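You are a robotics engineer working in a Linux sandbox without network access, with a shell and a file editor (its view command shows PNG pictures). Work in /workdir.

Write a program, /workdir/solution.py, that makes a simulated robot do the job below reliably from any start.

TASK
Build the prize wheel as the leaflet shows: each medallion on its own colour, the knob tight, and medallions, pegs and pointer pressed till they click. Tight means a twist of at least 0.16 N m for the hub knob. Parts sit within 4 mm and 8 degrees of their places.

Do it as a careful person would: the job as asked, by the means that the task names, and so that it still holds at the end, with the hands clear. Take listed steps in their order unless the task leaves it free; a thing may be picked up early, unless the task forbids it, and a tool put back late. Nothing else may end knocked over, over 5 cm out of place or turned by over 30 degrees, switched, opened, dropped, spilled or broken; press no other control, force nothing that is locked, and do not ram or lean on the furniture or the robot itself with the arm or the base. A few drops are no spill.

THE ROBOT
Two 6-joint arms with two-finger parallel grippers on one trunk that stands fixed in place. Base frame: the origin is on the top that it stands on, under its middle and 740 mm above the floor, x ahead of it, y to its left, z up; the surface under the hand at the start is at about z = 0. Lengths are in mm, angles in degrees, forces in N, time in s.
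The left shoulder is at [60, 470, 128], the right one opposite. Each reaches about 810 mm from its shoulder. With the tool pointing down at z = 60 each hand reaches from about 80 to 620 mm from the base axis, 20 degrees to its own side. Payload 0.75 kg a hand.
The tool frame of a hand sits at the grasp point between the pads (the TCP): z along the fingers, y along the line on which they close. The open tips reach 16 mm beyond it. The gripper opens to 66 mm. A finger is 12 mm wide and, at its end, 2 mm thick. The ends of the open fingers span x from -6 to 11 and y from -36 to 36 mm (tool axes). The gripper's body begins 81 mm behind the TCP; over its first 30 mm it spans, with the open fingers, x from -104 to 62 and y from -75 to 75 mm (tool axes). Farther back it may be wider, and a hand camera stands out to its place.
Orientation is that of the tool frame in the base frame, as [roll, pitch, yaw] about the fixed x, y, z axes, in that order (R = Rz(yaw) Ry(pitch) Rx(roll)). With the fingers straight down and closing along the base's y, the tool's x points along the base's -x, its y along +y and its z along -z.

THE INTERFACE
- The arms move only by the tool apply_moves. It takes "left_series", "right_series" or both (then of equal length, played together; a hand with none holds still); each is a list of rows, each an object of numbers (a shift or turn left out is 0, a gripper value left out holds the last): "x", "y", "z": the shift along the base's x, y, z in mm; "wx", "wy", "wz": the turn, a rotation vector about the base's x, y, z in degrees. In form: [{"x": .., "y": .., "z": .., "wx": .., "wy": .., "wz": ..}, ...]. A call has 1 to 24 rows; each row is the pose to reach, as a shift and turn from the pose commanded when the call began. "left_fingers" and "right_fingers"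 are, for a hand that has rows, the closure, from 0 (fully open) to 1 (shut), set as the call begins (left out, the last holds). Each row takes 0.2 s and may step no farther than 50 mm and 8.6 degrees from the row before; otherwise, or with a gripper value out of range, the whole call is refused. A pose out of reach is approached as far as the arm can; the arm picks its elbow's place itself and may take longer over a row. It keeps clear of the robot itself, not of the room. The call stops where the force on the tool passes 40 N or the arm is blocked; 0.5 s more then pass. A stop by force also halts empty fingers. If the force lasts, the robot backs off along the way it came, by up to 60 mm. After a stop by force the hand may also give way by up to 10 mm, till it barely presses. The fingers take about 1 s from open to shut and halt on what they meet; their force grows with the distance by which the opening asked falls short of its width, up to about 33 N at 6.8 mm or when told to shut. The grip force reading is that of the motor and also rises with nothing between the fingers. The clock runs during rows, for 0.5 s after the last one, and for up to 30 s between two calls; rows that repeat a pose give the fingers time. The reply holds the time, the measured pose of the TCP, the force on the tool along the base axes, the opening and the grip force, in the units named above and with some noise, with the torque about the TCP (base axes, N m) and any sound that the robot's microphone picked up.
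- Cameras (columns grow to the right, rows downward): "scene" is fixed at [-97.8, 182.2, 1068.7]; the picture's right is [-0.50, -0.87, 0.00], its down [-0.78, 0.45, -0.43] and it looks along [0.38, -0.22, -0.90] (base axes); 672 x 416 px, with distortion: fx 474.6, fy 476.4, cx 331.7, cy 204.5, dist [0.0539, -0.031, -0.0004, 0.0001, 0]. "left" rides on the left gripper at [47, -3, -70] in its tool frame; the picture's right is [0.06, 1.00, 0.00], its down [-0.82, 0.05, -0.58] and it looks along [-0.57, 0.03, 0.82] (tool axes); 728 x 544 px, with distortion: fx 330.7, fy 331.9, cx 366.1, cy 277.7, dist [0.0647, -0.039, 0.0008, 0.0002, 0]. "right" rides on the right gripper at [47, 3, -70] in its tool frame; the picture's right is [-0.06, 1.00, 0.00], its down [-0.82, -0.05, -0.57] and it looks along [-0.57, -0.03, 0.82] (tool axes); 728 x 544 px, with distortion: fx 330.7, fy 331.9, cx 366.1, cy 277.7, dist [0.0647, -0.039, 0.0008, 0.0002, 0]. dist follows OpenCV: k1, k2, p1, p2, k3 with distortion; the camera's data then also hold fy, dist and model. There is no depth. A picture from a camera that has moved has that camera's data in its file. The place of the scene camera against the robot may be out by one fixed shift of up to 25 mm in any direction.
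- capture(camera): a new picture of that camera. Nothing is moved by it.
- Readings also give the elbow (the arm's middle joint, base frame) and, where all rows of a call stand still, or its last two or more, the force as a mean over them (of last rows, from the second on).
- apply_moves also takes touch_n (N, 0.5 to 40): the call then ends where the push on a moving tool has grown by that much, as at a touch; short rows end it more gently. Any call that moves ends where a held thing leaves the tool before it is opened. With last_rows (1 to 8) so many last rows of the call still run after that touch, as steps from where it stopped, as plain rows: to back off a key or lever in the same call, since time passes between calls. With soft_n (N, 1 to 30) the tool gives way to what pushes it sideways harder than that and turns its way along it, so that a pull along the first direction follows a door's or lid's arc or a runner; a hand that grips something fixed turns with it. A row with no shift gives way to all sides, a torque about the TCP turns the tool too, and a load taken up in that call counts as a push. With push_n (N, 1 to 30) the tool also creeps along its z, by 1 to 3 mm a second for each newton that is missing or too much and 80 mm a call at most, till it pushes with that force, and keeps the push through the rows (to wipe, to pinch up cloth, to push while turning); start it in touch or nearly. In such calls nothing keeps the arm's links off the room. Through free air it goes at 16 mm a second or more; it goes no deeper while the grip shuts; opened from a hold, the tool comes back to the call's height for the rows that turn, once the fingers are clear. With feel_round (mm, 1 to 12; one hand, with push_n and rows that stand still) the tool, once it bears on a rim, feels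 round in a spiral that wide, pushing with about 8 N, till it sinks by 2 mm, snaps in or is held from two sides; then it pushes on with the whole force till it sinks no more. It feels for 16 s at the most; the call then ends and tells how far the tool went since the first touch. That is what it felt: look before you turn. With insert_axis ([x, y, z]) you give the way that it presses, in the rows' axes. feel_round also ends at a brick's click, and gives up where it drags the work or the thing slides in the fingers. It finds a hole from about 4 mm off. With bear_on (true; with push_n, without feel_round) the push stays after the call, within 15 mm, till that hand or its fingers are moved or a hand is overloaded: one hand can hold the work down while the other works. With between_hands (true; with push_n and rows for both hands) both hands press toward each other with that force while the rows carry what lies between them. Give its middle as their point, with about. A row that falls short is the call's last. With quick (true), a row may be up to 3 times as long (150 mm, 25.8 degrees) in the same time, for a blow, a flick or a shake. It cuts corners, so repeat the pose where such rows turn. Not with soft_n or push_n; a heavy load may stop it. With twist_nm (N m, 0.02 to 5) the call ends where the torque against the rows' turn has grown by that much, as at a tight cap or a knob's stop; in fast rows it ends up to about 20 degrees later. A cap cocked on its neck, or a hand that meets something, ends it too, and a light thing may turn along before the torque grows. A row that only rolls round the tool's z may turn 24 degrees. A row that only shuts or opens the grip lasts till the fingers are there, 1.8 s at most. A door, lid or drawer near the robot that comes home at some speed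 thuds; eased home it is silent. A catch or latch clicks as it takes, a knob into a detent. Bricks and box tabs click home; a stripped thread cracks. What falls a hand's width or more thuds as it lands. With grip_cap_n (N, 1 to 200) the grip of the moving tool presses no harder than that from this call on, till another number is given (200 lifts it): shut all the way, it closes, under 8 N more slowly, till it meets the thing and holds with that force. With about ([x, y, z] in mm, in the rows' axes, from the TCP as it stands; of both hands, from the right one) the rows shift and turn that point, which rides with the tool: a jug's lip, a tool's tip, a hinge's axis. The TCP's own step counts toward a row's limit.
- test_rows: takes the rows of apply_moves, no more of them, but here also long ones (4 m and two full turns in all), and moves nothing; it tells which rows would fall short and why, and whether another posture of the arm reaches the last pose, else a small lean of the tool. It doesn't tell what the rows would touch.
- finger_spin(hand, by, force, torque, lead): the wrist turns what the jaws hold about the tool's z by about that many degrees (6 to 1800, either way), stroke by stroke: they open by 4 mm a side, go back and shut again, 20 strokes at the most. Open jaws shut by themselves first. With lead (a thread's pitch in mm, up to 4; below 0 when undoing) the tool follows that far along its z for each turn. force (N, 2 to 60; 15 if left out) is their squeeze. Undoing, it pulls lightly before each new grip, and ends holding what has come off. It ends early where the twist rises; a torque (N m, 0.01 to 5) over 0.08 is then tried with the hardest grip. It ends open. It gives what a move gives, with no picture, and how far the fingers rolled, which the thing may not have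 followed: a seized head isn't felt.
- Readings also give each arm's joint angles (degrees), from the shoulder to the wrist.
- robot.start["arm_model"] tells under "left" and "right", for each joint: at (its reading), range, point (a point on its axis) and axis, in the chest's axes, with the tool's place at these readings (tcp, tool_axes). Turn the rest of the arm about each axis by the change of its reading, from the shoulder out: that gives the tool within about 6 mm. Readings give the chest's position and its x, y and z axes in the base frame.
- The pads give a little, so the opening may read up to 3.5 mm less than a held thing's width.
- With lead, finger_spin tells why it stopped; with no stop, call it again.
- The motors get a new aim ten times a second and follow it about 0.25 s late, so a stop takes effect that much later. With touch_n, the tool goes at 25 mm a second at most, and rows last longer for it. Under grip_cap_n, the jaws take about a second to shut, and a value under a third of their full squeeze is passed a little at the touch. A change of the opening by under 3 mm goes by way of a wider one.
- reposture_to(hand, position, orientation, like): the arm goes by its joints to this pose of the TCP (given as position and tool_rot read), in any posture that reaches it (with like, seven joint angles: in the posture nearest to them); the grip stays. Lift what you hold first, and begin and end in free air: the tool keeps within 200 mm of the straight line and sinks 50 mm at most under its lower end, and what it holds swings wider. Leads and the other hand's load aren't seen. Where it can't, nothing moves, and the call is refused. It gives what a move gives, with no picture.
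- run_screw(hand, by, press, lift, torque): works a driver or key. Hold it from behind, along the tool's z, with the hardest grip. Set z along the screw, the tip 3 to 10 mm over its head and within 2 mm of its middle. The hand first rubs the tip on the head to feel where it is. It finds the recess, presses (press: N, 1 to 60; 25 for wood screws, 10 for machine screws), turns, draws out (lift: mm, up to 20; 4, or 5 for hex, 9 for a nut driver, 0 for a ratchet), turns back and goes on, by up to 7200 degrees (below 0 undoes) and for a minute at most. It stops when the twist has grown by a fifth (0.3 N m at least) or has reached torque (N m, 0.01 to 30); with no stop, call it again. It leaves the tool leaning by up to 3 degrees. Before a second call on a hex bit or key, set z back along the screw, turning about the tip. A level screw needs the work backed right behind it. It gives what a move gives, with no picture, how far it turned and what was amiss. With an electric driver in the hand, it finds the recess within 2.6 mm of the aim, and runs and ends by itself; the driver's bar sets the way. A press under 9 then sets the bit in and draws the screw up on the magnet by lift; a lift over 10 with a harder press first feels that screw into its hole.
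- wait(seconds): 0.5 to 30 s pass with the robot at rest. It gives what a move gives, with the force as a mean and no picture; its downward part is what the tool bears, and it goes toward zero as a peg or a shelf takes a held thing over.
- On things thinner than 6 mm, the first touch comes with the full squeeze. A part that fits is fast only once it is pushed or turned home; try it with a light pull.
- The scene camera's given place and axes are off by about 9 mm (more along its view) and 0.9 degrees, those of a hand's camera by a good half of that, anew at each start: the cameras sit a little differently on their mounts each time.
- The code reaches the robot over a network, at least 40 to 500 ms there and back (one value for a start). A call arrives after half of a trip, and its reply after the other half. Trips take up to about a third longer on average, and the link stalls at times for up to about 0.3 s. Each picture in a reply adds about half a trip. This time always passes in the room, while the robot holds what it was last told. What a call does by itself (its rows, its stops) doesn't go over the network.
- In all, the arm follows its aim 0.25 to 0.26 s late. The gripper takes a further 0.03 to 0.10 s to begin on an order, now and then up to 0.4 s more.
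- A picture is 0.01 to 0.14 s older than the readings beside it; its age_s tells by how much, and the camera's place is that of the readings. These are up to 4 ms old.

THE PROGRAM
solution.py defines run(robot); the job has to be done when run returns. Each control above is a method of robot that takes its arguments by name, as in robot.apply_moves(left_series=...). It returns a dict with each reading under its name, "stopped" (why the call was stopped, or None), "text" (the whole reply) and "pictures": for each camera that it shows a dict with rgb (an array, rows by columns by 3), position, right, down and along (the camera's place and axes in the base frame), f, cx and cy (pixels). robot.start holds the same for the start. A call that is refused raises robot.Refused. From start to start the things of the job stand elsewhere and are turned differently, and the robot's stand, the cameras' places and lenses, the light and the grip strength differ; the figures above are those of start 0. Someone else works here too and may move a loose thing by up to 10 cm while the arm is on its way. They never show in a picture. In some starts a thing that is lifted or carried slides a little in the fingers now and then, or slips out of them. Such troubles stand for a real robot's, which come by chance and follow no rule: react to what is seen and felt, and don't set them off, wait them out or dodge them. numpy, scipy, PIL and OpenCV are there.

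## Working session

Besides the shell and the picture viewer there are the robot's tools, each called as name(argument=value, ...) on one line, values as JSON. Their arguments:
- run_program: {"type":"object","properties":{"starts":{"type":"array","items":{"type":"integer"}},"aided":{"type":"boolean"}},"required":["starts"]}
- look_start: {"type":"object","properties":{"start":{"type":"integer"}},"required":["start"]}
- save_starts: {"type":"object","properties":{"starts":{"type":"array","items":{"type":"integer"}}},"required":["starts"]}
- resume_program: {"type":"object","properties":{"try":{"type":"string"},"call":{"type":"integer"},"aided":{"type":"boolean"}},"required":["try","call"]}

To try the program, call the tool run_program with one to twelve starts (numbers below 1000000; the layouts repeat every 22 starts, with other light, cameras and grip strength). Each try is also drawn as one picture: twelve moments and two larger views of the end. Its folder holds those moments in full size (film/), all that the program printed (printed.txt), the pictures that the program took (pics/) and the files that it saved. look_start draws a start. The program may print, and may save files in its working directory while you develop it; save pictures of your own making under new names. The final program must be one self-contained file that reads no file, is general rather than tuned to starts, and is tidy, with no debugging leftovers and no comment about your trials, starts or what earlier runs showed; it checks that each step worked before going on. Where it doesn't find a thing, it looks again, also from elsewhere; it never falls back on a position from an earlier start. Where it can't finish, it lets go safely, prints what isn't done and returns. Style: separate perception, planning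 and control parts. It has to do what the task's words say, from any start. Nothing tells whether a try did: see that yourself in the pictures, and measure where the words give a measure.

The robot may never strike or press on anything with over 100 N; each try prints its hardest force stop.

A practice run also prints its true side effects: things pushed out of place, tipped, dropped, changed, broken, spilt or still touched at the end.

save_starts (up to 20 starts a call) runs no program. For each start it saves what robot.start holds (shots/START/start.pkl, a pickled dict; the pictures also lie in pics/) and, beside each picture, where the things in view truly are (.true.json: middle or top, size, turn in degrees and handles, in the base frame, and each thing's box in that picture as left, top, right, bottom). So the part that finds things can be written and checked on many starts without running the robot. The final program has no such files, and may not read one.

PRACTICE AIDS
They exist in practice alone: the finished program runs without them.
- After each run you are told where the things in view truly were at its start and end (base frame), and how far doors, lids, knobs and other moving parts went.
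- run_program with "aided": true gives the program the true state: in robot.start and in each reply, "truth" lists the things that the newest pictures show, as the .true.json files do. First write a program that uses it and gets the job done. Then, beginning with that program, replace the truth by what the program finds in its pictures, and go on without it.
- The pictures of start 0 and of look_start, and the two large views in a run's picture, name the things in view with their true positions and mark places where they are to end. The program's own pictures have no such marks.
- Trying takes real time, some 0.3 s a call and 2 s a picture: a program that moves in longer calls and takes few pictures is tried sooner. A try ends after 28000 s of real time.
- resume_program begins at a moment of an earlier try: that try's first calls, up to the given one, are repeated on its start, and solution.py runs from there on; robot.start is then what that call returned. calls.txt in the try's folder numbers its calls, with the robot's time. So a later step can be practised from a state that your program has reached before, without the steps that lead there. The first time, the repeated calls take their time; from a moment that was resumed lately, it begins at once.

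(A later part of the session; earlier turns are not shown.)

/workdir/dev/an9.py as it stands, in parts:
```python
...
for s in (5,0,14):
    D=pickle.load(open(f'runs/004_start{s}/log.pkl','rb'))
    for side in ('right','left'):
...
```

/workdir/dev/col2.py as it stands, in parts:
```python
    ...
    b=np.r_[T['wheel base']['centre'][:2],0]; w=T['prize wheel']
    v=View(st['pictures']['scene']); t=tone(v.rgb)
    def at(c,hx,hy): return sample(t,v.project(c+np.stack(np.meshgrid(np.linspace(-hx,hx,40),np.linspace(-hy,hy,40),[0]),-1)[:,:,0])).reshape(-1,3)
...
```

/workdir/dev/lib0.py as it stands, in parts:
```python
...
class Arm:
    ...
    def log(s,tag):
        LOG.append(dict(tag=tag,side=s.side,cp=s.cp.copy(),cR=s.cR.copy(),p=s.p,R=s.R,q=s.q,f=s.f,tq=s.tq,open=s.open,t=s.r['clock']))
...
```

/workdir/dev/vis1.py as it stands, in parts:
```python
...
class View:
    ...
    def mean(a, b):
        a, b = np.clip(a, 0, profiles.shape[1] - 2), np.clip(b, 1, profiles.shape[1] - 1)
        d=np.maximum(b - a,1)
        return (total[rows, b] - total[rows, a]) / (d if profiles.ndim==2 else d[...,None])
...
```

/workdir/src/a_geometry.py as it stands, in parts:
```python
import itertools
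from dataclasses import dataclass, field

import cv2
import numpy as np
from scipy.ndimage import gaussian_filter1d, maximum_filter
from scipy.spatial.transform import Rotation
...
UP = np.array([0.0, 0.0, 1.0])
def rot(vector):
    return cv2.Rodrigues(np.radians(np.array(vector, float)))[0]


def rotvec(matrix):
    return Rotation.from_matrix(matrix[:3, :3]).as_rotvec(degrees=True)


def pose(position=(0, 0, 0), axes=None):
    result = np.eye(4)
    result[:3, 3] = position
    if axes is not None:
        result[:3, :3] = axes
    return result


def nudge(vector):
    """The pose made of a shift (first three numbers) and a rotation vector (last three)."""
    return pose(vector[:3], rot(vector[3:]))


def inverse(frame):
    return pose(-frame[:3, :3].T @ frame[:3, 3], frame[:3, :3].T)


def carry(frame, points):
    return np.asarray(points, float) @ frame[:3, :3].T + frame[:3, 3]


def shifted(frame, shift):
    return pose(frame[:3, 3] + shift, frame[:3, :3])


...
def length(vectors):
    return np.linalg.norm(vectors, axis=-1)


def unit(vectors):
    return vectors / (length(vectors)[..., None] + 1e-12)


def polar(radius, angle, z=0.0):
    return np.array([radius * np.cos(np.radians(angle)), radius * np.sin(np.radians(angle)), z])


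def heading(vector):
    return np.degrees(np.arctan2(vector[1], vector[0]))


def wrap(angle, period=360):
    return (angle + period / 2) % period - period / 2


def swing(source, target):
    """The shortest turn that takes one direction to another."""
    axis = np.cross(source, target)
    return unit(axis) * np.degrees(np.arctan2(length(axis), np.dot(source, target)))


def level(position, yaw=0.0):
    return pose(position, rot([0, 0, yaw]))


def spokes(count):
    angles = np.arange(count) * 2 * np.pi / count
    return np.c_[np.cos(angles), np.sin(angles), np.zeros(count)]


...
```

View /workdir/out/a.png

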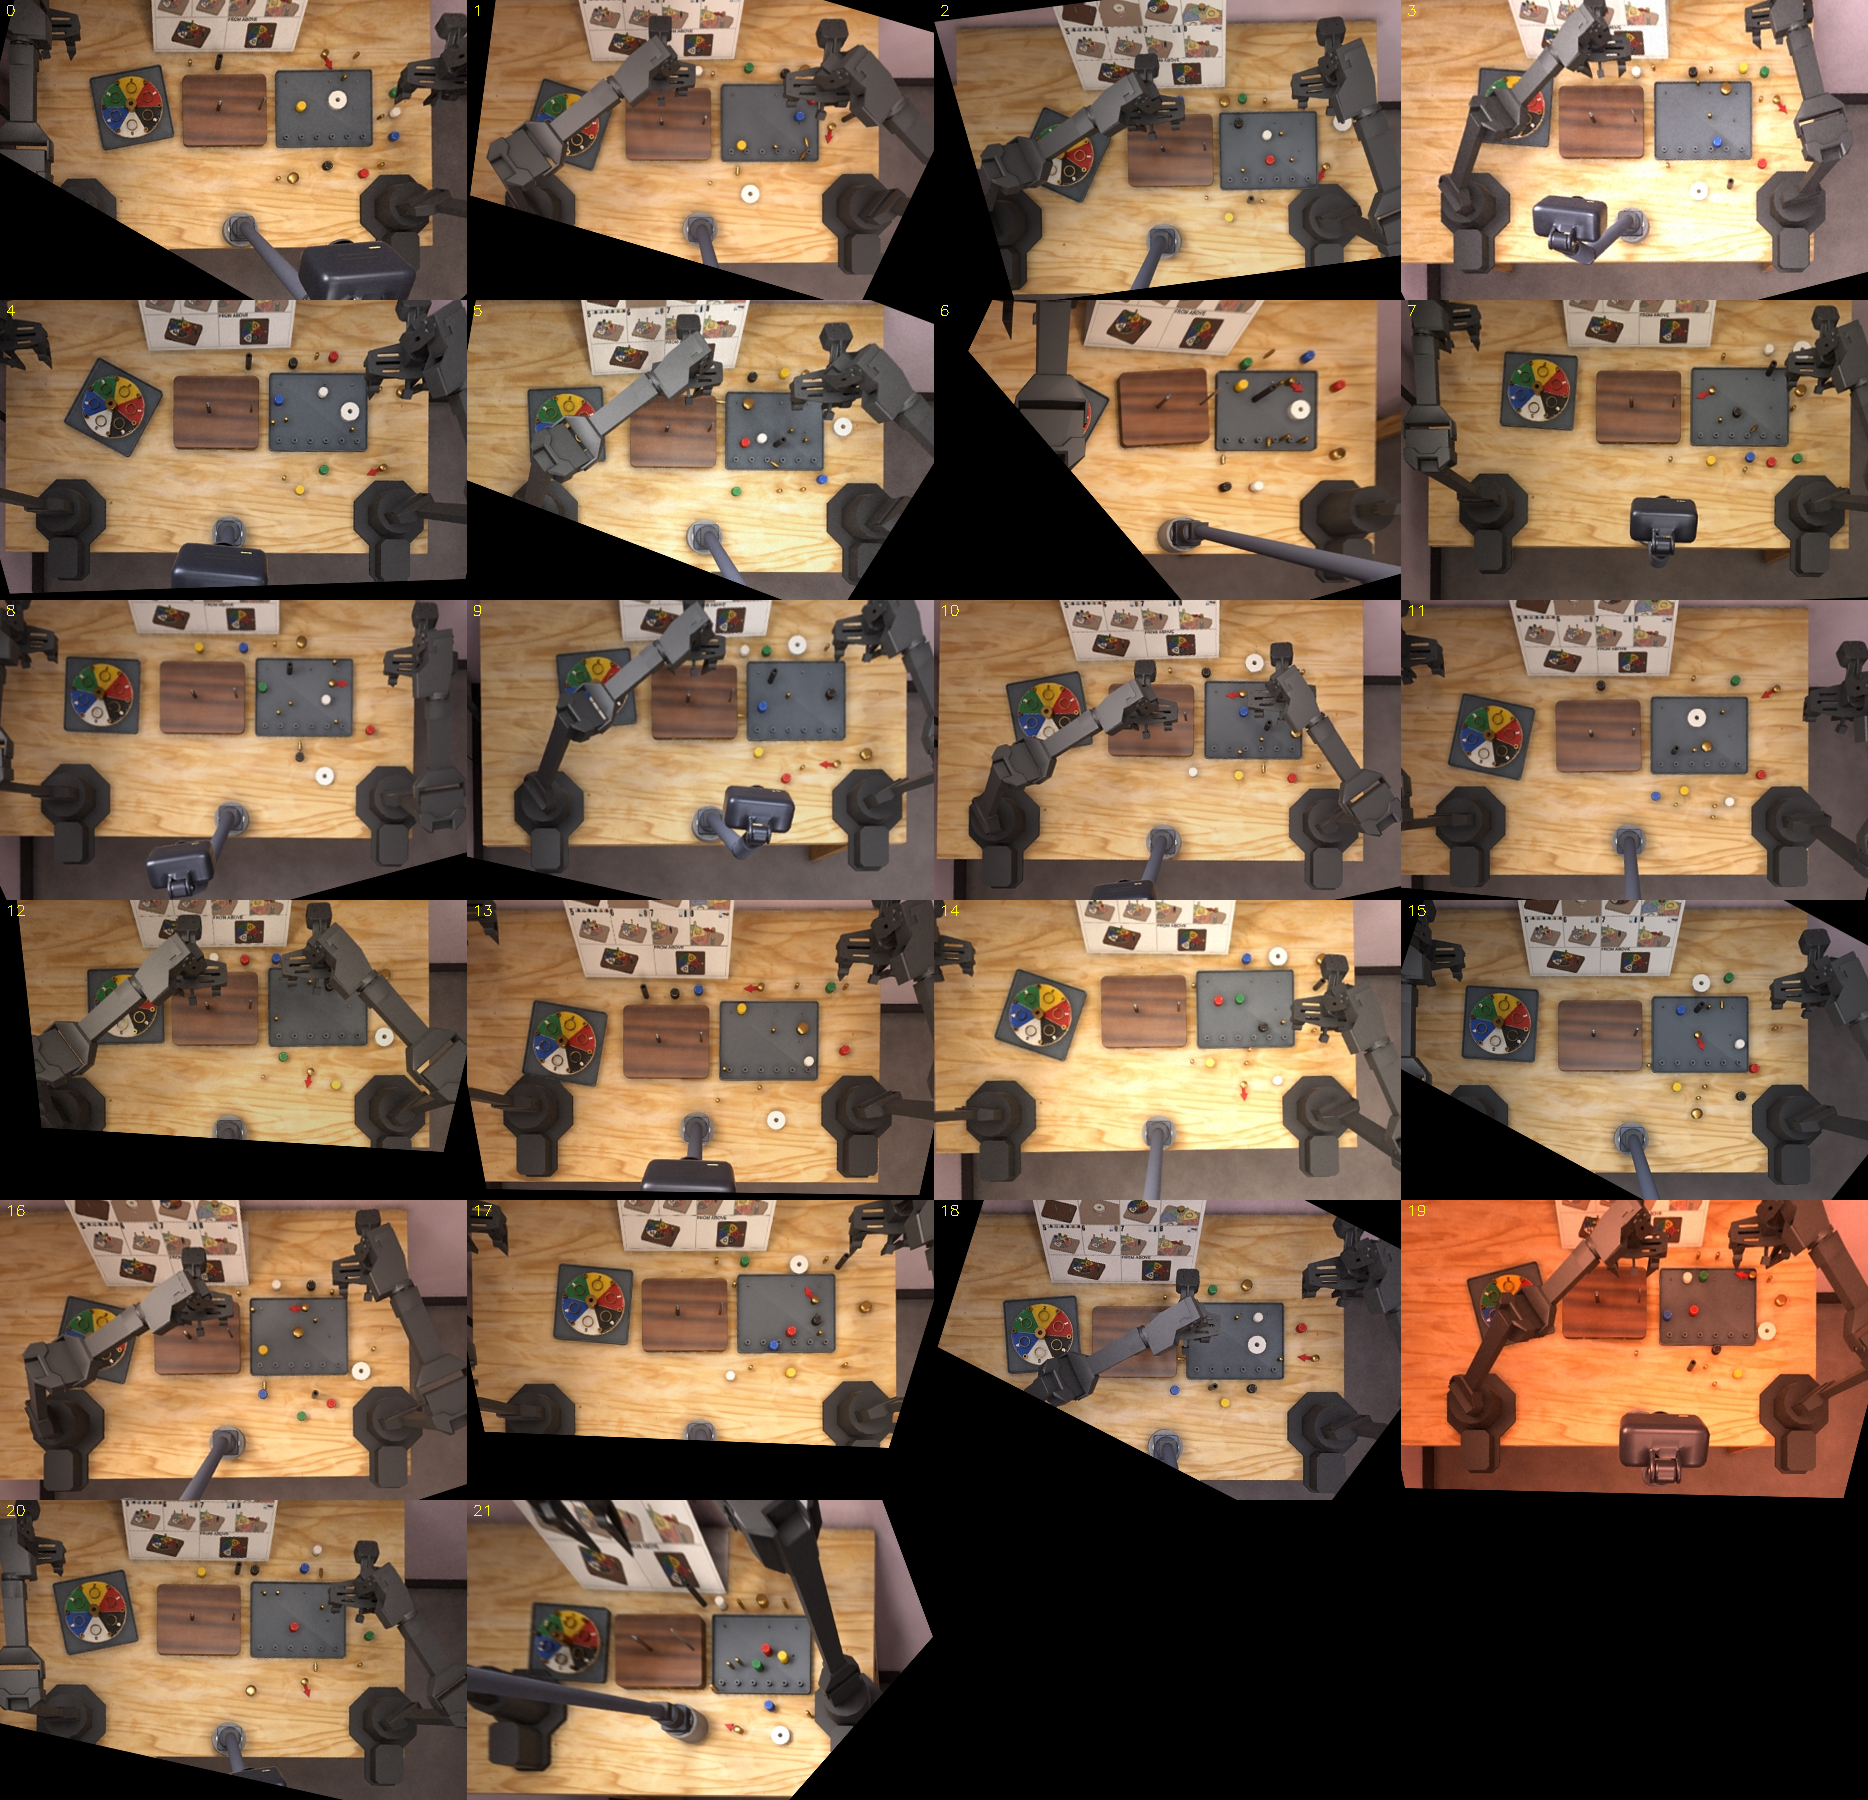

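```bash
cd /workdir && cat > src/b_kinematics.py <<'E'


def offset(frame, other):
    """The nudge that leads from a frame to another."""
    relative = inverse(frame) @ other
    return np.r_[relative[:3, 3], rotvec(relative)]


def transfer(source, target):
    """The matrix that turns a small nudge of one frame into that of a frame fixed to it."""
    relative = inverse(target) @ source
    axes = relative[:3, :3]
    lever = np.radians(np.cross(relative[:3, 3], axes.T).T)
    return np.block([[axes, lever], [np.zeros((3, 3)), axes]])


def grid(xs, ys, z=0.0):
    return np.stack(np.meshgrid(xs, ys, [z], indexing="ij"), -1).reshape(-1, 3)


def hand_axes(yaw, lean=0.0):
    """Tool axes with the fingers down, facing `yaw`, their tips leaning ahead by `lean`."""
    return rot([0, 0, yaw]) @ rot([0, 180 - lean, 0])


class Linkage:
    """Kinematics of one arm. Joint angles are signed alike for both arms."""

    MOVING = [0, 1, 3, 4, 5, 6]

    def __init__(self, model, chest):
        points = np.array(model["point"])[self.MOVING]
        axes = np.array(model["axis"])[self.MOVING]
        upper, fore, hand = points[2] - points[1], points[4] - points[2], model["tcp"] - points[4]
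        self.shoulder = points[1] + chest
        self.upper, self.fore, self.hand = length(np.array([upper, fore, hand]))
        self.signs = np.sign([axes[0, 2], 1, 1, axes[3] @ fore, 1, axes[5] @ hand])
        self.crank = swing(UP, upper) @ axes[1] - model["at"][1]
        self.low, self.high = np.array(model["range"])[self.MOVING].T

    def chain(self, joints):
        """The tool's pose, a point on each joint's axis, and those axes."""
        waist = rot([0, 0, joints[0]])
        elbow = self.shoulder + waist @ rot([0, joints[1] + self.crank, 0])[:, 2] * self.upper
        fore = waist @ rot([0, joints[1] + joints[2] - 90, 0]) @ rot([joints[3], 0, 0])
        wrist = elbow + fore[:, 0] * self.fore
        tool = fore @ rot([0, joints[4] + 90, 0]) @ rot([0, 0, joints[5]])
        points = np.array([self.shoulder, self.shoulder, elbow, wrist, wrist, wrist])
        axes = np.array([UP, waist[:, 1], waist[:, 1], fore[:, 0], fore[:, 1], tool[:, 2]])
        return pose(wrist + tool[:, 2] * self.hand, tool), points, axes

    def tool(self, joints):
        return self.chain(joints)[0]

    def jacobian(self, joints):
        """The nudge of the tool for one degree of each joint."""
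        tool, points, axes = self.chain(joints)
        shifts = np.radians(np.cross(axes, tool[:3, 3] - points))
        return np.hstack([shifts @ tool[:3, :3], axes @ tool[:3, :3]]).T

    def burden(self, joints):
        """How much the arm's weight loads each joint; about 1 in a middling posture."""
        tool, points, axes = self.chain(joints)
        shares = np.array([[0, 0, 1], [.3, .5, .2], [0, .75, .25], [0, 0, 1], [0, 0, 1], [0, 0, 1]])
        centres = shares @ np.array([points[2], points[3], tool[:3, 3]])
        return -np.cross(axes, centres - points)[:, 2] / 300

    def solve(self, tool, roll=0.0, margin=0.0):
        """Joint angles for a tool pose, with the forearm rolled nearest to `roll`, or None."""
        wrist = tool[:3, 3] - tool[:3, 2] * self.hand - self.shoulder
        span = length(wrist)
        if not 60 < span < self.upper + self.fore - 1 - margin:
            return None
        inner = np.arccos((self.upper ** 2 + span ** 2 - self.fore ** 2) / (2 * self.upper * span))
        outer = np.arccos((self.fore ** 2 + span ** 2 - self.upper ** 2) / (2 * self.fore * span))
        upper, fore = np.degrees(np.arccos(wrist[2] / span) + np.array([-inner, outer]))
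        rest = rot([0, 90 - fore, 0]) @ rot([0, 0, -heading(wrist)]) @ tool[:3, :3]
        twist, spin = heading([-rest[2, 2], rest[1, 2]]), heading([-rest[0, 0], rest[0, 1]])
        bend = np.degrees(np.arccos(np.clip(rest[0, 2], -1, 1)))
        if abs(twist - roll) > 90:
            twist, bend, spin = wrap(twist + 180), -bend, wrap(spin + 180)
        joints = np.array([heading(wrist), upper - self.crank, fore - upper + self.crank,
                           twist, bend, spin])
        inside = np.all((joints > self.low + margin) & (joints < self.high - margin))
        return joints if inside else None

    def read(self, angles, tool):
        """The joint readings, sharpened with the more finely given pose of the tool."""
        joints = np.array(angles)[self.MOVING] * self.signs
        jacobian, miss = self.jacobian(joints), offset(self.tool(joints), tool)
        return joints + np.linalg.solve(jacobian.T @ jacobian + np.eye(6), jacobian.T @ miss)
E
cat > dev/t1.py <<'E'
import pickle,time
exec(open('src/a_geometry.py').read()+open('src/b_kinematics.py').read())
np.set_printoptions(suppress=True,precision=2,linewidth=200)
D=pickle.load(open('runs/004_start5/log.pkl','rb'))
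for side in ('left','right'):
    K=Linkage(D['start']['arm_model'][side],D['start']['chest position']); print(vars(K)); E=[];F=[];t=time.time()
    for l in D['log']:
        if l['side']==side:
            T=pose(l['p'],l['R']); q=K.read(np.insert(l['q'],2,0),T); E.append(offset(K.tool(q),T)); F.append(np.r_[K.solve(T,q[3])-q,q-l['q']*K.signs])
    print(np.abs(E).max(0),np.abs(F).max(0),np.mean(F,0),(time.time()-t)/len(E))
    J=K.jacobian(q); print(np.abs(J-np.array([offset(K.tool(q),K.tool(q+d))/.01 for d in np.eye(6)*.01]).T).max())
A=nudge([10,20,30,40,50,60]);B=nudge([100,-20,30,-40,5,6]);d=np.array([.1,.2,.3,.01,.02,.03]); print(transfer(A,B)@d,offset(B,A@nudge(d)@inverse(A)@B))
print([l for l in D['log'] if l['tag']=='pic'][0]['pic'].keys(), {k:v for k,v in [l for l in D['log'] if l['tag']=='pic'][0]['pic'].items() if k!='rgb'})
for s in range(22):
    st=pickle.load(open(f'shots/{s}/start.pkl','rb')); K=Linkage(st['arm_model']['left'],st['chest position']); print(K.shoulder,round(K.upper,2),round(K.fore,2),round(K.hand,2),round(K.crank,2),end=' | ')
E
python3 dev/t1.py
```

```text
{'shoulder': array([ 60.1, 469.8, 128.1]), 'upper': np.float64(305.83842139273474), 'fore': np.float64(299.9881497659532), 'hand': np.float64(199.75389858523414), 'signs': array([-1.,  1.,  1., -1.,  1., -1.]), 'crank': np.float64(11.222123537695822), 'low': array([-175., -104.,    2., -175., -105., -175.]), 'high': array([175.,  70., 178., 175., 126., 175.])}
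[0.02 0.02 0.03 0.08 0.11 0.07] [0.06 0.07 0.07 0.08 0.11 0.14 0.1  0.08 0.1  0.09 0.07 0.07] [ 0.   -0.02  0.02 -0.   -0.03 -0.01  0.03 -0.01  0.02  0.01 -0.01 -0.01] 0.000600782751339918
0.0005224122293849831
{'shoulder': array([  60.1, -470.2,  128.1]), 'upper': np.float64(305.86967813106287), 'fore': np.float64(300.0240823667327), 'hand': np.float64(199.73517466886), 'signs': array([1., 1., 1., 1., 1., 1.]), 'crank': np.float64(11.223507868644049), 'low': array([-175., -104.,    2., -175., -105., -175.]), 'high': array([175.,  70., 178., 175., 126., 175.])}
[0.03 0.02 0.02 0.06 0.08 0.08] [0.03 0.06 0.09 0.05 0.11 0.09 0.08 0.06 0.09 0.07 0.08 0.08] [ 0.01 -0.01  0.02 -0.01 -0.03  0.03  0.02  0.02  0.    0.01 -0.02  0.03] 0.000551753184374641
0.0006296350521430849
[ 0.2  -0.05  0.32  0.02 -0.01  0.03] [ 0.2  -0.05  0.32  0.02 -0.01  0.03]
dict_keys(['position', 'right', 'down', 'along', 'f', 'cx', 'cy', 'fy', 'dist', 'model', 'age_s', 'rgb']) {'position': array([390.5, 423.7, 286.2]), 'right': array([ 0.17,  0.98, -0.13]), 'down': array([ 0.98, -0.16,  0.1 ]), 'along': array([ 0.07, -0.15, -0.99]), 'f': 330.7, 'cx': 366.1, 'cy': 277.7, 'fy': 331.9, 'dist': array([ 0.06, -0.04,  0.  ,  0.  ,  0.  ]), 'model': 'radial', 'age_s': 0.02}
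[ 59.9 469.9 127.9] 305.9 299.98 199.74 11.22 | [ 59.9 470.  128.1] 305.92 299.98 199.66 11.23 | [ 59.9 469.9 128.1] 305.88 299.99 199.74 11.21 | [ 59.8 470.  127.9] 305.9 299.96 199.67 11.22 | [ 59.9 469.9 128. ] 305.93 299.96 199.74 11.22 | [ 60.1 469.8 128.1] 305.84 299.99 199.75 11.22 | [ 59.7 470.1 128.1] 305.87 300.01 199.74 11.22 | [ 59.9 470.  128. ] 305.91 299.94 199.74 11.23 | [ 59.9 470.1 128. ] 305.93 300.0 199.75 11.23 | [ 60.1 470.  128.1] 305.89 300.01 199.75 11.22 | [ 59.9 469.9 128.1] 305.88 299.98 199.76 11.22 | [ 60.  470.  127.9] 305.93 300.04 199.75 11.22 | [ 60.1 469.9 128. ] 305.88 299.99 199.76 11.23 | [ 59.9 469.8 127.9] 305.93 299.99 199.74 11.22 | [ 60.  469.9 128. ] 305.92 300.05 199.74 11.22 | [ 59.9 470.1 128. ] 305.86 299.92 199.74 11.24 | [ 60.  470.1 127.8] 305.89 299.96 199.75 11.23 | [ 59.9 470.1 128.1] 305.84 300.07 199.84 11.22 | [ 60. 470. 128.] 305.86 300.02 199.69 11.23 | [ 60.  470.  128.1] 305.83 300.07 199.82 11.22 | [ 60.1 470.1 128. ] 305.92 299.93 199.73 11.23 | [ 59.9 469.9 128. ] 305.88 300.01 199.75 11.23 | 
```

```bash
cd /workdir && cat > src/c_shapes.py <<'E'


# =============================================================================================
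# Shapes: what the kit's pieces and the robot's fingers look like.
# =============================================================================================

# Tones (see `tone`) less the tone of the table's wood.
TONES = {"wood": (0, 0, 0), "brown": (.11, .15, -.22), "grey": (-.21, .38, -.25),
         "red": (.87, .26, -.24), "yellow": (-.06, -.6, -.05), "green": (-.8, -.14, -.3),
         "blue": (-.6, .95, -.22), "white": (-.17, .3, .1), "black": (-.1, .3, -.5)}
SECTORS = ["red", "yellow", "green", "blue", "white", "black"]

AXLE, AXLE_TOP = np.array([-17.0, 0, 22]), 76
POST, POST_TOP = np.array([103.0, 0, 22]), 91


def slab(half_x, half_y, corner, *heights):
    """Corner points of a plate with rounded corners."""
    arcs = spokes(32) @ rot([0, 0, 1e-3])
    ring = arcs * corner + np.sign(arcs) * [half_x - corner, half_y - corner, 0]
    return np.vstack([ring * [1, side, 1] + UP * z for z in heights for side in (1, -1)])


def silhouette(corners, eye, toward, count):
    """Points along the outline of a convex solid, with directions along it and out of it."""
    local = (corners - eye) @ rot(swing(UP, toward))
    flat = (local[:, :2] / local[:, 2:]).astype(np.float32)
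    ring = corners[cv2.convexHull(flat, returnPoints=False)[:, 0]]
    sides = np.roll(ring, -1, 0) - ring
    ends = np.cumsum(length(sides))
    places = (np.arange(count) + 0.5) * ends[-1] / count
    index = np.searchsorted(ends, places)
    along = unit(sides)[index]
    points = (ring + sides)[index] + along * (places - ends[index])[:, None]
    out = unit(np.cross(along, points - eye))
    return points, along, out * np.sign(np.sum(out * (points - corners.mean(0)), 1))[:, None]


@dataclass
class Edges:
    """Points on a shape's edges. `paint` is the colour inside them, None for 'darker'."""
    points: np.ndarray
    along: np.ndarray
    out: np.ndarray
    width: np.ndarray = 3.0
    paint: np.ndarray = None


class Plate:
    """A flat thing that is darker than the table: the base or the parts tray."""

    def __init__(self, half_x, half_y, corner, heights, colour):
        self.size, self.corner = np.array([half_x, half_y, max(heights)]), corner
        self.corners = slab(half_x, half_y, corner, *heights)
        square = spokes(32) / np.abs(spokes(32)).max(1, keepdims=True)
        self.patches = [(square * (self.size + margin) + UP * self.size[2] * share, name)
                        for margin, share, name in [(-60, 1, colour), (-28, 1, colour),
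                                                    (-8, 1, colour), (10, .5, "wood"),
                                                    (22, .5, "wood")]]

    def edges(self, view, frame, fine):
        return Edges(*silhouette(self.corners, carry(inverse(frame), view.eye), UP, 200))


class Fingers:
    """The outline of both fingers as the hand's camera sees it, in the tool frame."""

    OUTLINE = np.array([[18.4, 150, -34], [18.4, 24.3, -34], [14.7, 15.7, -15], [8.67, 1.53, 16],
                        [8.67, 0, 16], [-1.27, -.05, 16], [-19.96, 5.14, -35.2], [-36.5, 9.8, -80],
                        [-36.5, 200, -80]])

    def __init__(self, opening):
        self.sides = [(self.OUTLINE + [0, opening / 2, 0]) * [1, side, 1] for side in (1, -1)]

    def edges(self, view, frame, fine):
        rows = []
        for corners, side in zip(self.sides, (1, -1)):
            for first, count, out in ((2, 20, side), (4, 12, -side), (5, 20, -side)):
                run = corners[first + 1] - corners[first]
                rows += [(corners[first] + share * run, unit(run), (0, out, 0))
                         for share in np.linspace(.08, .92, count)]
        return Edges(*np.array(rows).transpose(1, 0, 2))


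class Wheel:
    """The wheel's painted face, rings and sockets. Its x axis runs through the red sector."""

    RADIUS, FACE, PAINTED = 92.0, 8.2, 91.0
    RING_AT, RING_INNER, RING_OUTER, RING_TOP = 55.5, 13.85, 16.6, 14.7
    SOCKET_AT, SOCKET_INNER, SOCKET_OUTER, SOCKET_TOP = 82.8, 3.4, 6.5, 16.2
    HUB, HUB_TOP = 16.5, 31.7

    def __init__(self):
        spots = [(28, 0), (33, 14), (33, -14), (48, 24), (48, -24), (62, 23), (62, -23),
                 (73, 17), (73, -17), (81, 12), (81, -12), (83, 20), (83, -20)]
        self.patches = [(np.array([polar(r, 60 * k + a, self.FACE) for r, a in spots]), name)
                        for k, name in enumerate(SECTORS)]
        self.rings = [polar(self.RING_AT, 60 * k, self.RING_TOP) for k in range(6)]
        self.sockets = [polar(self.SOCKET_AT, 60 * k + 30, self.SOCKET_TOP) for k in range(6)]
        self.uprights = [(UP * (self.HUB_TOP - 3), 18)] + [(s - 2 * UP, 8.5) for s in self.sockets]

    def outlines(self, eye, fine):
        def circle(centre, radius, count, outward, side, width):
            out = spokes(count)
            points = centre + out * radius
            shown = np.sum((eye - points) * out, 1) * side >= 0
            return np.c_[points, np.cross(UP, out), out * outward, np.full(count, width)][shown]

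        yield circle(UP * self.FACE, self.PAINTED, 120, 1, 0, 6)
        yield circle(UP * self.HUB_TOP, self.HUB, 36, -1, -1, 4)
        for k, side in itertools.product(range(6), (1, -1)):
            along, out = polar(1, 30 + 60 * k), polar(side, 120 + 60 * k)
            yield np.array([np.r_[along * r + UP * self.FACE - out / 2, along, out, 4]
                            for r in np.linspace(22, 72, 14)])
        for ring in self.rings:
            yield circle(ring, self.RING_OUTER, 28, -1, -1, 2)
            yield circle(ring, self.RING_INNER, 28, 1, 1, 2)

    def edges(self, view, frame, fine):
        eye = carry(inverse(frame), view.eye)
        rows = np.vstack(list(self.outlines(eye, fine)))
        for top, radius in self.uprights:
            sight, apart = eye - rows[:, :3], top - rows[:, :3]
            limit = np.clip(apart[:, 2] / sight[:, 2], 0, 1)
            share = np.sum((apart * sight)[:, :2], 1) / np.sum(sight[:, :2] ** 2, 1)
            passing = length((apart - sight * np.clip(share, 0, limit)[:, None])[:, :2])
            rows = rows[(passing > radius) | (limit == 0)]
        inside = rows[:, :3] - rows[:, 6:9] - eye
        beneath = eye + inside * (self.FACE - eye[2]) / inside[:, 2:]
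        paints = np.array([view.colour(carry(frame, spots)) for spots, _ in self.patches])
        sector = np.round(heading(beneath.T) / 60).astype(int) % 6
        return Edges(rows[:, :3], rows[:, 3:6], rows[:, 6:9], rows[:, 9], paints[sector])


BASE = Plate(125, 105, 16, (1, 21.5), "brown")
TRAY = Plate(145, 115, 10, (1, 11), "grey")
E
cat > src/d_vision.py <<'E'


# =============================================================================================
# Perception, first part: pictures, and fitting shapes to them.
# =============================================================================================

def tone(rgb):
    """Redness, blueness and brightness, as logarithms, so that light and cast are offsets."""
    logs = np.log(np.asarray(rgb, np.float32) + 10)
    return logs @ np.array([[1, 0, .15], [-1, -1, .15], [0, 1, .15]], np.float32)


def sample(image, pixels, method=cv2.INTER_LINEAR):
    places = np.clip(pixels, -9, 9999).astype(np.float32).reshape(-1, pixels.shape[-2], 2)
    return cv2.remap(image, places, None, method).reshape(pixels.shape[:-1] + image.shape[2:])


class View:
    """A picture freed of distortion, with the pose of its camera."""

    def __init__(self, picture):
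        self.focal = np.array([picture["f"], picture.get("fy", picture["f"])])
        self.centre = np.array([picture["cx"], picture["cy"]])
        matrix = np.r_[np.c_[np.diag(self.focal), self.centre], [[0, 0, 1]]]
        rows, columns = picture["rgb"].shape[:2]
        u, v = cv2.initUndistortRectifyMap(matrix, np.array(picture.get("dist", np.zeros(5))),
                                           None, matrix, (columns, rows), cv2.CV_32FC1)
        self.rgb = cv2.remap(picture["rgb"], u, v, cv2.INTER_CUBIC, None, cv2.BORDER_REPLICATE)
        self.clear = ((u > 2) & (v > 2) & (u < columns - 3) & (v < rows - 3)).astype(np.uint8)
        axes = np.array([picture["right"], picture["down"], picture["along"]]).T
        self.pose = pose(picture["position"], Rotation.from_matrix(axes).as_matrix())
        self.rig = self.joints = None

    @property
    def eye(self):
        return self.pose[:3, 3]

    def project(self, points, camera=None):
        local = carry(inverse(self.pose if camera is None else camera), points)
        return local[..., :2] / np.maximum(local[..., 2:], 1) * self.focal + self.centre

    def shows(self, pixels):
        return sample(self.clear, pixels, cv2.INTER_NEAREST) > 0

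    def hide(self, outline, margin):
        corners = [np.clip(self.project(outline), -9000, 9000).astype(np.int32)]
        cv2.fillPoly(self.clear, corners, 0)
        cv2.polylines(self.clear, corners, True, 0, 2 * margin)

    def colour(self, points):
        pixels = self.project(points)
        seen = sample(self.rgb, pixels)[self.shows(pixels)]
        return np.median(seen, 0) if len(seen) else np.zeros(3)

    @cached_property
    def wood(self):
        """The tone of the table, which serves as white balance."""
        tones = tone(self.rgb[::4, ::4][self.clear[::4, ::4] > 0])
        red, blue, bright = tones.T
        woody = tones[(red + blue < -.04) & (blue < -.15) & (red > 0) & (bright > 2)]
        return np.median(np.vstack([woody, np.tile([.22, -.36, 2.3], (100, 1))]), 0)

    @cached_property
    def labels(self):
        """For each pixel, 1 + the index of the nearest of TONES; 0 where nothing is seen."""
        tones = tone(cv2.blur(self.rgb, (3, 3))) - np.float32(self.wood)
        misfits = [np.square(tones - np.float32(known)) @ np.float32([1, 1, .5])
                   for known in TONES.values()]
        return (np.argmin(misfits, 0) + 1).astype(np.uint8) * self.clear

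    def across(self, points, along, out):
        """Pixels of edge points, outward normals there, and pixels per mm along those."""
        pixels = self.project(points)
        normals = unit(self.project(points + .1 * along) - pixels)[:, ::-1] * [1, -1]
        scale = 10 * np.sum((self.project(points + .1 * out) - pixels) * normals, 1)
        return pixels, normals * np.where(scale < 0, -1, 1)[:, None], np.abs(scale)


def search(view, shape, frame, covariance):
    """The pose, within an uncertainty, at which a shape's colours agree best with a picture."""
    chance = np.random.default_rng(0)
    points = np.vstack([spots for spots, _ in shape.patches])
    expected = [list(TONES).index(name) + 1 for spots, name in shape.patches for _ in spots]
    root, best = np.linalg.cholesky(covariance), np.zeros((1, 6))
    for count, spread in ((3000, 1.2), (800, .4), (600, .25), (600, .15), (600, .08), (600, .04)):
        tries = np.vstack([best, chance.choice(best, count) + chance.normal(0, spread, (count, 6))])
        nudges = tries @ root.T
        turns = Rotation.from_rotvec(nudges[:, 3:], degrees=True).as_matrix()
        moved = points @ turns.transpose(0, 2, 1) + nudges[:, None, :3]
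        found = sample(view.labels, view.project(carry(frame, moved)), cv2.INTER_NEAREST)
        scores = np.mean((found == expected) + .6 * (found == 0), 1) - .002 * np.sum(tries ** 2, 1)
        best = tries[np.argsort(-scores)[:20]]
    return frame @ nudge(root @ best[0]), scores.max()


def step(profiles, window):
    """At each place of each profile, the mean after it less the mean before it."""
    total = np.cumsum(profiles, 1)
    rows, places = np.ogrid[:profiles.shape[0], :profiles.shape[1]]
    window = np.reshape(window, (-1, 1))
    at = [total[rows, np.clip(places + shift, 0, profiles.shape[1] - 1)]
          for shift in (window, 0, -1, -1 - window)]
    return ((at[0] - at[1] - at[2] + at[3]).T / window.T).T


def evidence(view, frame, edges, reach):
    """How much each half pixel across each edge point looks like that edge, from 0 to 1."""
    axes = frame[:3, :3].T
    pixels, normals, scale = view.across(carry(frame, edges.points), edges.along @ axes,
                                         edges.out @ axes)
    steps = np.arange(-2 * reach - 17, 2 * reach + 18) / 2
    places = pixels[:, None] + normals[:, None] * steps[:, None]
    beside = normals[:, None, ::-1] * [1, -1]
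    profiles = np.mean([sample(view.rgb, places + beside * d) for d in (-1, 0, 1)], 0)
    wide = np.clip(scale * edges.width * 2, 3, 16).astype(int)
    if edges.paint is None:
        sharp = np.maximum(step(profiles[..., :2].mean(-1), 2), 0)
        fitting = np.clip(step(np.log(profiles[..., :2].mean(-1) + 10), 4) / .35, 0, 1)
    else:
        sharp = length(step(profiles, 2))
        foreign = np.minimum(length(tone(profiles) - tone(edges.paint)[:, None]) / .3, 1)
        fitting = np.maximum(step(foreign, wide), 0)
    strength = (fitting * sharp / (maximum_filter(sharp, (1, 7)) + 8)) ** 2
    hidden = maximum_filter(~view.shows(places), (1, 7))
    return pixels, normals, np.where(hidden, 0, strength)[:, 17:-17]


@dataclass
class Fit:
    """A fitted pose, what the picture alone tells about it, and how many edge points agree."""
    frame: np.ndarray
    information: np.ndarray
    matched: float
    share: float


def align(view, shape, guess, covariance, reaches, begin=None):
    """Draws a shape's edges to those in a picture, looking ever less far (pixels) for them."""
    frame, prior = guess if begin is None else begin, np.linalg.inv(covariance)
    for reach in reaches:
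        edges = shape.edges(view, frame, reach < 4)
        pixels, normals, strength = evidence(view, frame, edges, reach)
        jacobian = np.array([np.sum((view.project(carry(frame @ nudge(d), edges.points)) - pixels)
                                    * normals, 1) * 100 for d in np.eye(6) / 100]).T
        steps, change = np.arange(-2 * reach, 2 * reach + 1) / 2, np.zeros(6)
        pull = prior @ offset(frame, guess)
        for spread in np.repeat([.6, .4, .28], 4) * reach:
            likely = strength * np.exp(-.5 * ((steps - (jacobian @ change)[:, None]) / spread) ** 2)
            mass = likely.sum(1)
            trust, aim = mass / (mass + .3), likely @ steps / (mass + 1e-9)
            weighted = jacobian.T * trust / (1 + spread) ** 2
            change = np.linalg.solve(weighted @ jacobian + prior, weighted @ aim + pull)
        frame = frame @ nudge(change)
    return Fit(frame, weighted @ jacobian, trust.sum(), trust.sum() / (view.shows(pixels).sum() + 5))


# =============================================================================================
# Perception, second part: where the cameras and the large things truly are.
# =============================================================================================

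def variances(*deviations):
    return np.diag(np.square(np.hstack(deviations)).astype(float))


class SceneRig:
    """The fixed camera. Its unknowns are a nudge of its given pose."""

    def __init__(self, view):
        self.given = view.pose
        self.values, self.deviations = np.zeros(6), np.array([15, 15, 20, .8, .8, .8])

    def camera(self, joints):
        return self.given @ nudge(self.values)

    def sensitivity(self, joints):
        return np.eye(6)


class HandRig:
    """An arm with its camera. Unknown are each joint's offset and give, and the camera's seat."""

    def __init__(self, linkage, mount):
        self.linkage, self.given = linkage, mount
        self.values = np.zeros(18)
        self.deviations = np.array([2.5, 1, 1, 4, 2, 2.5,
                                    .01, .3, .3, .3, .3, .01,
                                    4, 4, 8, .5, .5, .5])

    @property
    def mount(self):
        return self.given @ nudge(self.values[12:])

    def error(self, joints):
        """The true joint angles less their readings."""
        return self.values[:6] + self.values[6:12] * self.linkage.burden(joints)

    def camera(self, joints):
        """The camera's pose at these readings; without readings, its pose on the tool."""
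        if joints is None:
            return self.mount
        return self.linkage.tool(joints + self.error(joints)) @ self.mount

    def sensitivity(self, joints):
        """The nudge of the camera for a unit change of each unknown."""
        if joints is None:
            return np.eye(18)[12:]
        motion = transfer(np.eye(4), self.mount) @ self.linkage.jacobian(joints + self.values[:6])
        return np.hstack([motion, motion * self.linkage.burden(joints), np.eye(6)])


class Landmark:
    """A thing of known shape. Its unknowns are a nudge of a first guess at its pose."""

    def __init__(self, shape, guess, deviations):
        self.shape, self.guess = shape, guess
        self.values, self.deviations = np.zeros(6), np.array(deviations, float)

    @property
    def frame(self):
        return self.guess @ nudge(self.values)


class Calibration:
    """Finds the unknowns of rigs and landmarks that best explain all sightings."""

    WOBBLE = variances(.4, .4, .4, .1, .1, .1)

    def __init__(self):
        self.slots, self.sightings = {}, []
        self.covariance = np.zeros((0, 0))

    def add(self, unknown):
        first = len(self.covariance)
        self.slots[unknown] = slice(first, first + len(unknown.values))
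        self.covariance = block_diag(self.covariance, variances(unknown.deviations))
        return unknown

    def predict(self, rig, joints, landmark):
        """The landmark's pose in the camera's frame, and its nudge for each unknown."""
        relative = inverse(rig.camera(joints)) @ landmark.frame
        jacobian = np.zeros((6, len(self.covariance)))
        jacobian[:, self.slots[landmark]] = np.eye(6)
        jacobian[:, self.slots[rig]] = -transfer(np.eye(4), relative) @ rig.sensitivity(joints)
        return relative, jacobian

    def note(self, view, joints, landmark, fit, wobble):
        relative = inverse(view.pose) @ fit.frame
        information = np.linalg.solve(np.eye(6) + fit.information @ wobble, fit.information)
        self.sightings.append((view.rig, joints, landmark, relative, information))
        self.solve()
        view.pose = view.rig.camera(view.joints)

    def sight(self, view, landmark):
        """Looks for a landmark about where it should be, and learns from it if it is there."""
        relative, jacobian = self.predict(view.rig, view.joints, landmark)
        lever = transfer(np.eye(4), relative)
        wobble = lever @ self.WOBBLE @ lever.T
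        covariance = jacobian @ self.covariance @ jacobian.T + 4 * wobble
        frame = landmark.frame
        if view.shows(view.project(carry(frame, landmark.shape.edges(view, frame, False).points))
                      ).sum() < 60:
            return False
        fits = [align(view, landmark.shape, frame, covariance, (8, 4, 3))]
        doubt = np.sqrt(np.trace(covariance[:3, :3]) + 3 * np.trace(covariance[3:, 3:]))
        if doubt > 5 or fits[0].share < .45:
            begin = search(view, landmark.shape, frame, covariance + 25 * wobble)[0]
            fits += [align(view, landmark.shape, frame, 4 * covariance, reaches, begin)
                     for reaches in ((16, 8, 4, 3), (6, 4, 3))]
        fit = max(fits, key=lambda fit: fit.matched)
        trace("sight", view, landmark, fit, doubt)  # DEV
        if fit.share < .35 or fit.matched < 30:
            return False
        self.note(view, view.joints, landmark, fit, wobble)
        return True

    def sight_fingers(self, view, opening):
        """Learns how the camera sits on the hand from the fingers in its picture."""
        rig = view.rig
        lever = transfer(rig.mount, np.eye(4))
        covariance = lever @ variances(1.5 * rig.deviations[12:]) @ lever.T
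        guess = view.pose @ inverse(rig.given)
        fit = max((align(view, Fingers(opening), guess, covariance, (50, 24, 12, 6, 3),
                         shifted(guess, view.pose[:3, 2] * depth))
                   for depth in (-18, -9, 0, 9, 18)), key=lambda fit: fit.matched)
        trace("fingers", view, fit)  # DEV
        if fit.share > .55:
            tool = self.add(Landmark(None, np.eye(4), [.2, .2, .2, .1, .1, .1]))
            self.note(view, None, tool, fit, np.zeros((6, 6)))
        return fit.share > .55

    def solve(self):
        prior = np.hstack([unknown.deviations for unknown in self.slots]) ** -2.0
        for stage in range(4):
            normal = np.diag(prior)
            pull = -prior * np.hstack([unknown.values for unknown in self.slots])
            for rig, joints, landmark, seen, information in self.sightings:
                relative, jacobian = self.predict(rig, joints, landmark)
                miss = offset(relative, seen)
                weight = 1 / (1 + miss @ information @ miss / 15) if stage else 1
                normal += weight * jacobian.T @ information @ jacobian
                pull += weight * jacobian.T @ information @ miss
            self.covariance = np.linalg.inv(normal)
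            for unknown, slot in self.slots.items():
                unknown.values = unknown.values + self.covariance[slot] @ pull
E
python3 - <<'E'
s=open('/workdir/src/a_geometry.py').read()
s=s.replace("from dataclasses import dataclass, field\n","from dataclasses import dataclass, field\nfrom functools import cached_property\n").replace("from scipy.ndimage","from scipy.linalg import block_diag\nfrom scipy.ndimage")
open('/workdir/src/a_geometry.py','w').write(s)
E
cat > dev/env.py <<'E'
import os
os.environ['OMP_NUM_THREADS']=os.environ['OPENBLAS_NUM_THREADS']='1'
import glob,pickle,time,json,sys
for _f in sorted(glob.glob('/workdir/src/*.py')): exec(compile(open(_f).read(),_f,'exec'))
np.set_printoptions(suppress=True,precision=2,linewidth=200)
def dots(im,px,sc,col=(0,255,255),rad=1):
    for u in px:
        if abs(u).max()<2000: cv2.circle(im,tuple(np.round(((u+.5)*sc-.5)*8).astype(int).tolist()),int(8*rad),col,-1,cv2.LINE_AA,3)
    return im
def draw(v,Ps,sc=1,im=None,col=(0,255,255),rad=1):
    if im is None: im=cv2.resize(v.rgb[:,:,::-1],None,fx=sc,fy=sc,interpolation=cv2.INTER_CUBIC if sc>1 else cv2.INTER_AREA)
    return dots(im,v.project(Ps),sc,col,rad)
def sheet(ims,cols,name='out/a.png'):
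    ims=list(ims)
    while len(ims)%cols: ims.append(ims[0]*0)
    cv2.imwrite(name,np.vstack([np.hstack(ims[i:i+cols]) for i in range(0,len(ims),cols)]))
def trace(*a): pass
E
cat > dev/t2.py <<'E'
exec(open('dev/env.py').read())
ims=[]
def trace(tag,view,*a):
    if tag=='sight':
        l,f,d=a; print(type(l.shape).__name__,'doubt %.1f m %.0f sh %.2f'%(d,f.matched,f.share),offset(l.frame,f.frame)); 
        view.im=draw(view,carry(f.frame,l.shape.edges(view,f.frame,True).points),.65,getattr(view,'im',None))
    else: print('fingers',a[0].share)
s=int(sys.argv[1]); side=sys.argv[2]
D=pickle.load(open(f'runs/004_start{s}/log.pkl','rb')); st=D['start']
C=Calibration(); v=View(st['pictures']['scene']); v.rig=C.add(SceneRig(v)); L=[]
for shape,at,yaw in ((BASE,[300,50,0],10),(TRAY,[300,-250,0],10),(Wheel(),[330,330,4],60)):
    f,sc=search(v,shape,level(at,-90),variances(100,100,.01,.01,.01,yaw)); print(f[:3,3],heading(f[:,0]),sc)
    L.append(C.add(Landmark(shape,level([*f[:2,3],at[2]],heading(f[:,0])),[30,30,.2,.03,.03,5]))); C.sight(v,L[-1])
K=Linkage(st['arm_model'][side],st['chest position']); rig=None; t=time.time()
for l in D['log']:
    if l['tag']=='pic' and l['side']==side:
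        v=View(l['pic']); T=pose(l['p'],l['R']); first=rig is None
        if first: rig=C.add(HandRig(K,inverse(T)@v.pose))
        v.rig=rig; v.joints=K.read(np.insert(l['q'],2,0),T); v.pose=rig.camera(v.joints)
        if first: C.sight_fingers(v,l['open'])
        for o in Fingers(l['open']).sides: v.hide(carry(v.pose@inverse(rig.mount),o),3)
        for m in (L[::-1] if side=='left' else L[1::-1]): C.sight(v,m)
        if hasattr(v,'im'): v.im[cv2.resize(v.clear,v.im.shape[1::-1])==0]//=2; ims.append(v.im)
print(time.time()-t,rig.values.reshape(3,6),np.sqrt(np.diag(C.covariance))[C.slots[rig]],[(m.frame[:3,3],heading(m.frame[:,0])) for m in L])
sheet(ims[:12],4)
E
python3 dev/t2.py 5 right
```

```text
[295.97  82.47  -0.01] -87.77192797416672 0.8595321151139632
Plate doubt 57.3 m 112 sh 0.54 [-3.3   2.56 15.29 -0.68  0.02 -2.8 ]
[ 301.95 -214.61   -0.  ] -88.64740648281031 0.8865759782985648
Plate doubt 50.6 m 153 sh 0.75 [ 1.24  0.81 -5.59 -0.88  0.79 -1.85]
[-24.15 408.76   3.99] -69.9751865545673 0.5727136488089297
fingers 0.8176228489372435
Plate doubt 43.7 m 119 sh 0.84 [-0.94  0.74  2.55 -1.04 -0.68 -2.87]
Plate doubt 5.7 m 73 sh 0.59 [-1.43 -0.56  2.35 -0.2   0.29  0.14]
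Plate doubt 3.6 m 72 sh 0.79 [-2.1  -0.26 -0.37  0.19 -0.27  0.2 ]
Plate doubt 2.6 m 112 sh 0.83 [ 0.35 -1.6  -0.68 -0.18 -0.08  0.04]
Plate doubt 2.2 m 104 sh 0.81 [-0.91 -0.5  -0.15  0.04  0.11  0.08]
Plate doubt 2.3 m 85 sh 0.80 [ 0.47  0.18 -0.55  0.06 -0.11 -0.01]
Plate doubt 3.0 m 114 sh 0.80 [-0.55  0.56 -1.34 -0.02 -0.24  0.07]
Plate doubt 2.2 m 75 sh 0.82 [-2.77  0.27  0.95 -0.09  0.52  0.02]
Plate doubt 2.9 m 97 sh 0.76 [ 0.28  0.35  0.56  0.04  0.21 -0.01]
Plate doubt 2.0 m 95 sh 0.82 [-0.69  0.12  0.71  0.01  0.05 -0.  ]
Plate doubt 2.3 m 42 sh 0.66 [-1.25  0.04  0.72  0.08  0.13  0.14]
Plate doubt 2.0 m 95 sh 0.80 [-0.04 -0.35 -0.38 -0.05 -0.01  0.16]
Plate doubt 1.9 m 57 sh 0.80 [-1.22  0.08  0.57 -0.01  0.19 -0.05]
Plate doubt 2.4 m 106 sh 0.78 [ 0.62  0.7   1.5   0.01  0.36 -0.08]
Plate doubt 2.2 m 111 sh 0.83 [-0.13  0.32 -0.03 -0.07  0.01 -0.09]
Plate doubt 2.8 m 103 sh 0.80 [-0.96 -0.32 -0.5  -0.1  -0.08  0.04]
Plate doubt 2.3 m 103 sh 0.83 [-0.03 -0.11  0.33 -0.01 -0.   -0.07]
Plate doubt 2.6 m 98 sh 0.81 [-0.9   0.73  0.83  0.05  0.15 -0.07]
Plate doubt 2.0 m 74 sh 0.81 [ 0.23 -0.18  0.37 -0.03 -0.02 -0.03]
Plate doubt 2.0 m 80 sh 0.82 [-0.07  0.38 -0.16  0.04  0.01  0.  ]
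Plate doubt 2.3 m 100 sh 0.80 [-0.65  0.16 -0.16 -0.02 -0.04  0.  ]
Plate doubt 1.9 m 74 sh 0.83 [-0.8  -0.01  0.12 -0.02  0.13 -0.01]
Plate doubt 2.5 m 131 sh 0.78 [ 0.68  0.34 -0.07  0.02  0.06 -0.02]
Plate doubt 1.9 m 76 sh 0.80 [-0.86 -0.56  0.95  0.    0.   -0.19]
Plate doubt 2.3 m 52 sh 0.71 [-0.1  -0.14  0.47  0.02  0.06  0.07]
Plate doubt 2.2 m 128 sh 0.83 [ 0.61  0.34 -0.94 -0.11 -0.03  0.02]
Plate doubt 1.8 m 69 sh 0.82 [-0.83 -0.38  0.14 -0.05  0.13  0.01]
Plate doubt 2.5 m 161 sh 0.78 [ 0.54 -0.54 -0.14 -0.02  0.06  0.08]
Plate doubt 2.1 m 132 sh 0.82 [ 0.26  0.41 -0.48 -0.1  -0.09  0.18]
Plate doubt 2.4 m 49 sh 0.72 [-0.49 -0.29  0.18 -0.04  0.06 -0.01]
Plate doubt 1.9 m 101 sh 0.81 [ 0.24 -0.53  0.05 -0.13 -0.06  0.05]
Plate doubt 2.1 m 94 sh 0.83 [-0.28  0.81 -0.5   0.07  0.05 -0.05]
Plate doubt 2.5 m 131 sh 0.82 [-0.56  0.88  0.42  0.03  0.03 -0.1 ]
Plate doubt 1.9 m 81 sh 0.82 [-0.46  0.74  0.26  0.1   0.08 -0.05]
Plate doubt 2.3 m 85 sh 0.77 [-0.92  1.17  1.17  0.08  0.13 -0.1 ]
Plate doubt 2.1 m 94 sh 0.83 [-0.3   0.79 -0.34  0.07  0.02 -0.03]
Plate doubt 2.7 m 170 sh 0.83 [-0.24  0.66 -0.13  0.03 -0.07 -0.06]
Plate doubt 1.9 m 62 sh 0.80 [ 0.17 -0.19  0.28 -0.03 -0.01 -0.  ]
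Plate doubt 2.1 m 45 sh 0.61 [-0.5   0.08  0.5  -0.01  0.07 -0.01]
Plate doubt 2.0 m 96 sh 0.82 [-0.36  0.47 -0.09  0.03 -0.    0.06]
Plate doubt 2.5 m 95 sh 0.80 [-0.77 -0.51 -0.4  -0.06 -0.07  0.09]
Plate doubt 1.8 m 63 sh 0.80 [ 0.17 -0.77 -0.19 -0.1  -0.04  0.09]
Plate doubt 2.1 m 86 sh 0.81 [-0.13  0.07 -0.54 -0.03  0.05 -0.02]
Plate doubt 2.2 m 75 sh 0.71 [-0.5  -0.06  0.27 -0.02  0.07 -0.02]
Plate doubt 1.8 m 67 sh 0.80 [-0.07  0.1   0.33  0.01  0.01  0.01]
Plate doubt 2.3 m 147 sh 0.79 [-0.8   0.09  0.1  -0.07 -0.06  0.01]
Plate doubt 2.1 m 118 sh 0.83 [ 0.52  0.51 -0.39 -0.01 -0.05 -0.06]
Plate doubt 2.3 m 84 sh 0.67 [ 0.16  0.2   0.28  0.02  0.01 -0.04]
5.578752040863037 [[-0.05  0.27 -0.15 -0.97 -1.05 -3.08]
 [ 0.    0.11 -0.08  0.12  0.39 -0.  ]
 [-2.85 -1.46 12.27  0.01  0.19  0.23]] [0.69 0.25 0.31 0.04 0.09 0.21 0.01 0.12 0.26 0.17 0.15 0.01 0.23 0.2  0.23 0.05 0.1  0.12] [(array([314.66,  89.25,   0.05]), np.float64(-90.15524113465287)), (array([ 320.29, -213.36,   -0.16]), np.float64(-90.14728412603823)), (array([-24.15, 408.76,   4.  ]), np.float64(-69.9751865545673))]
```

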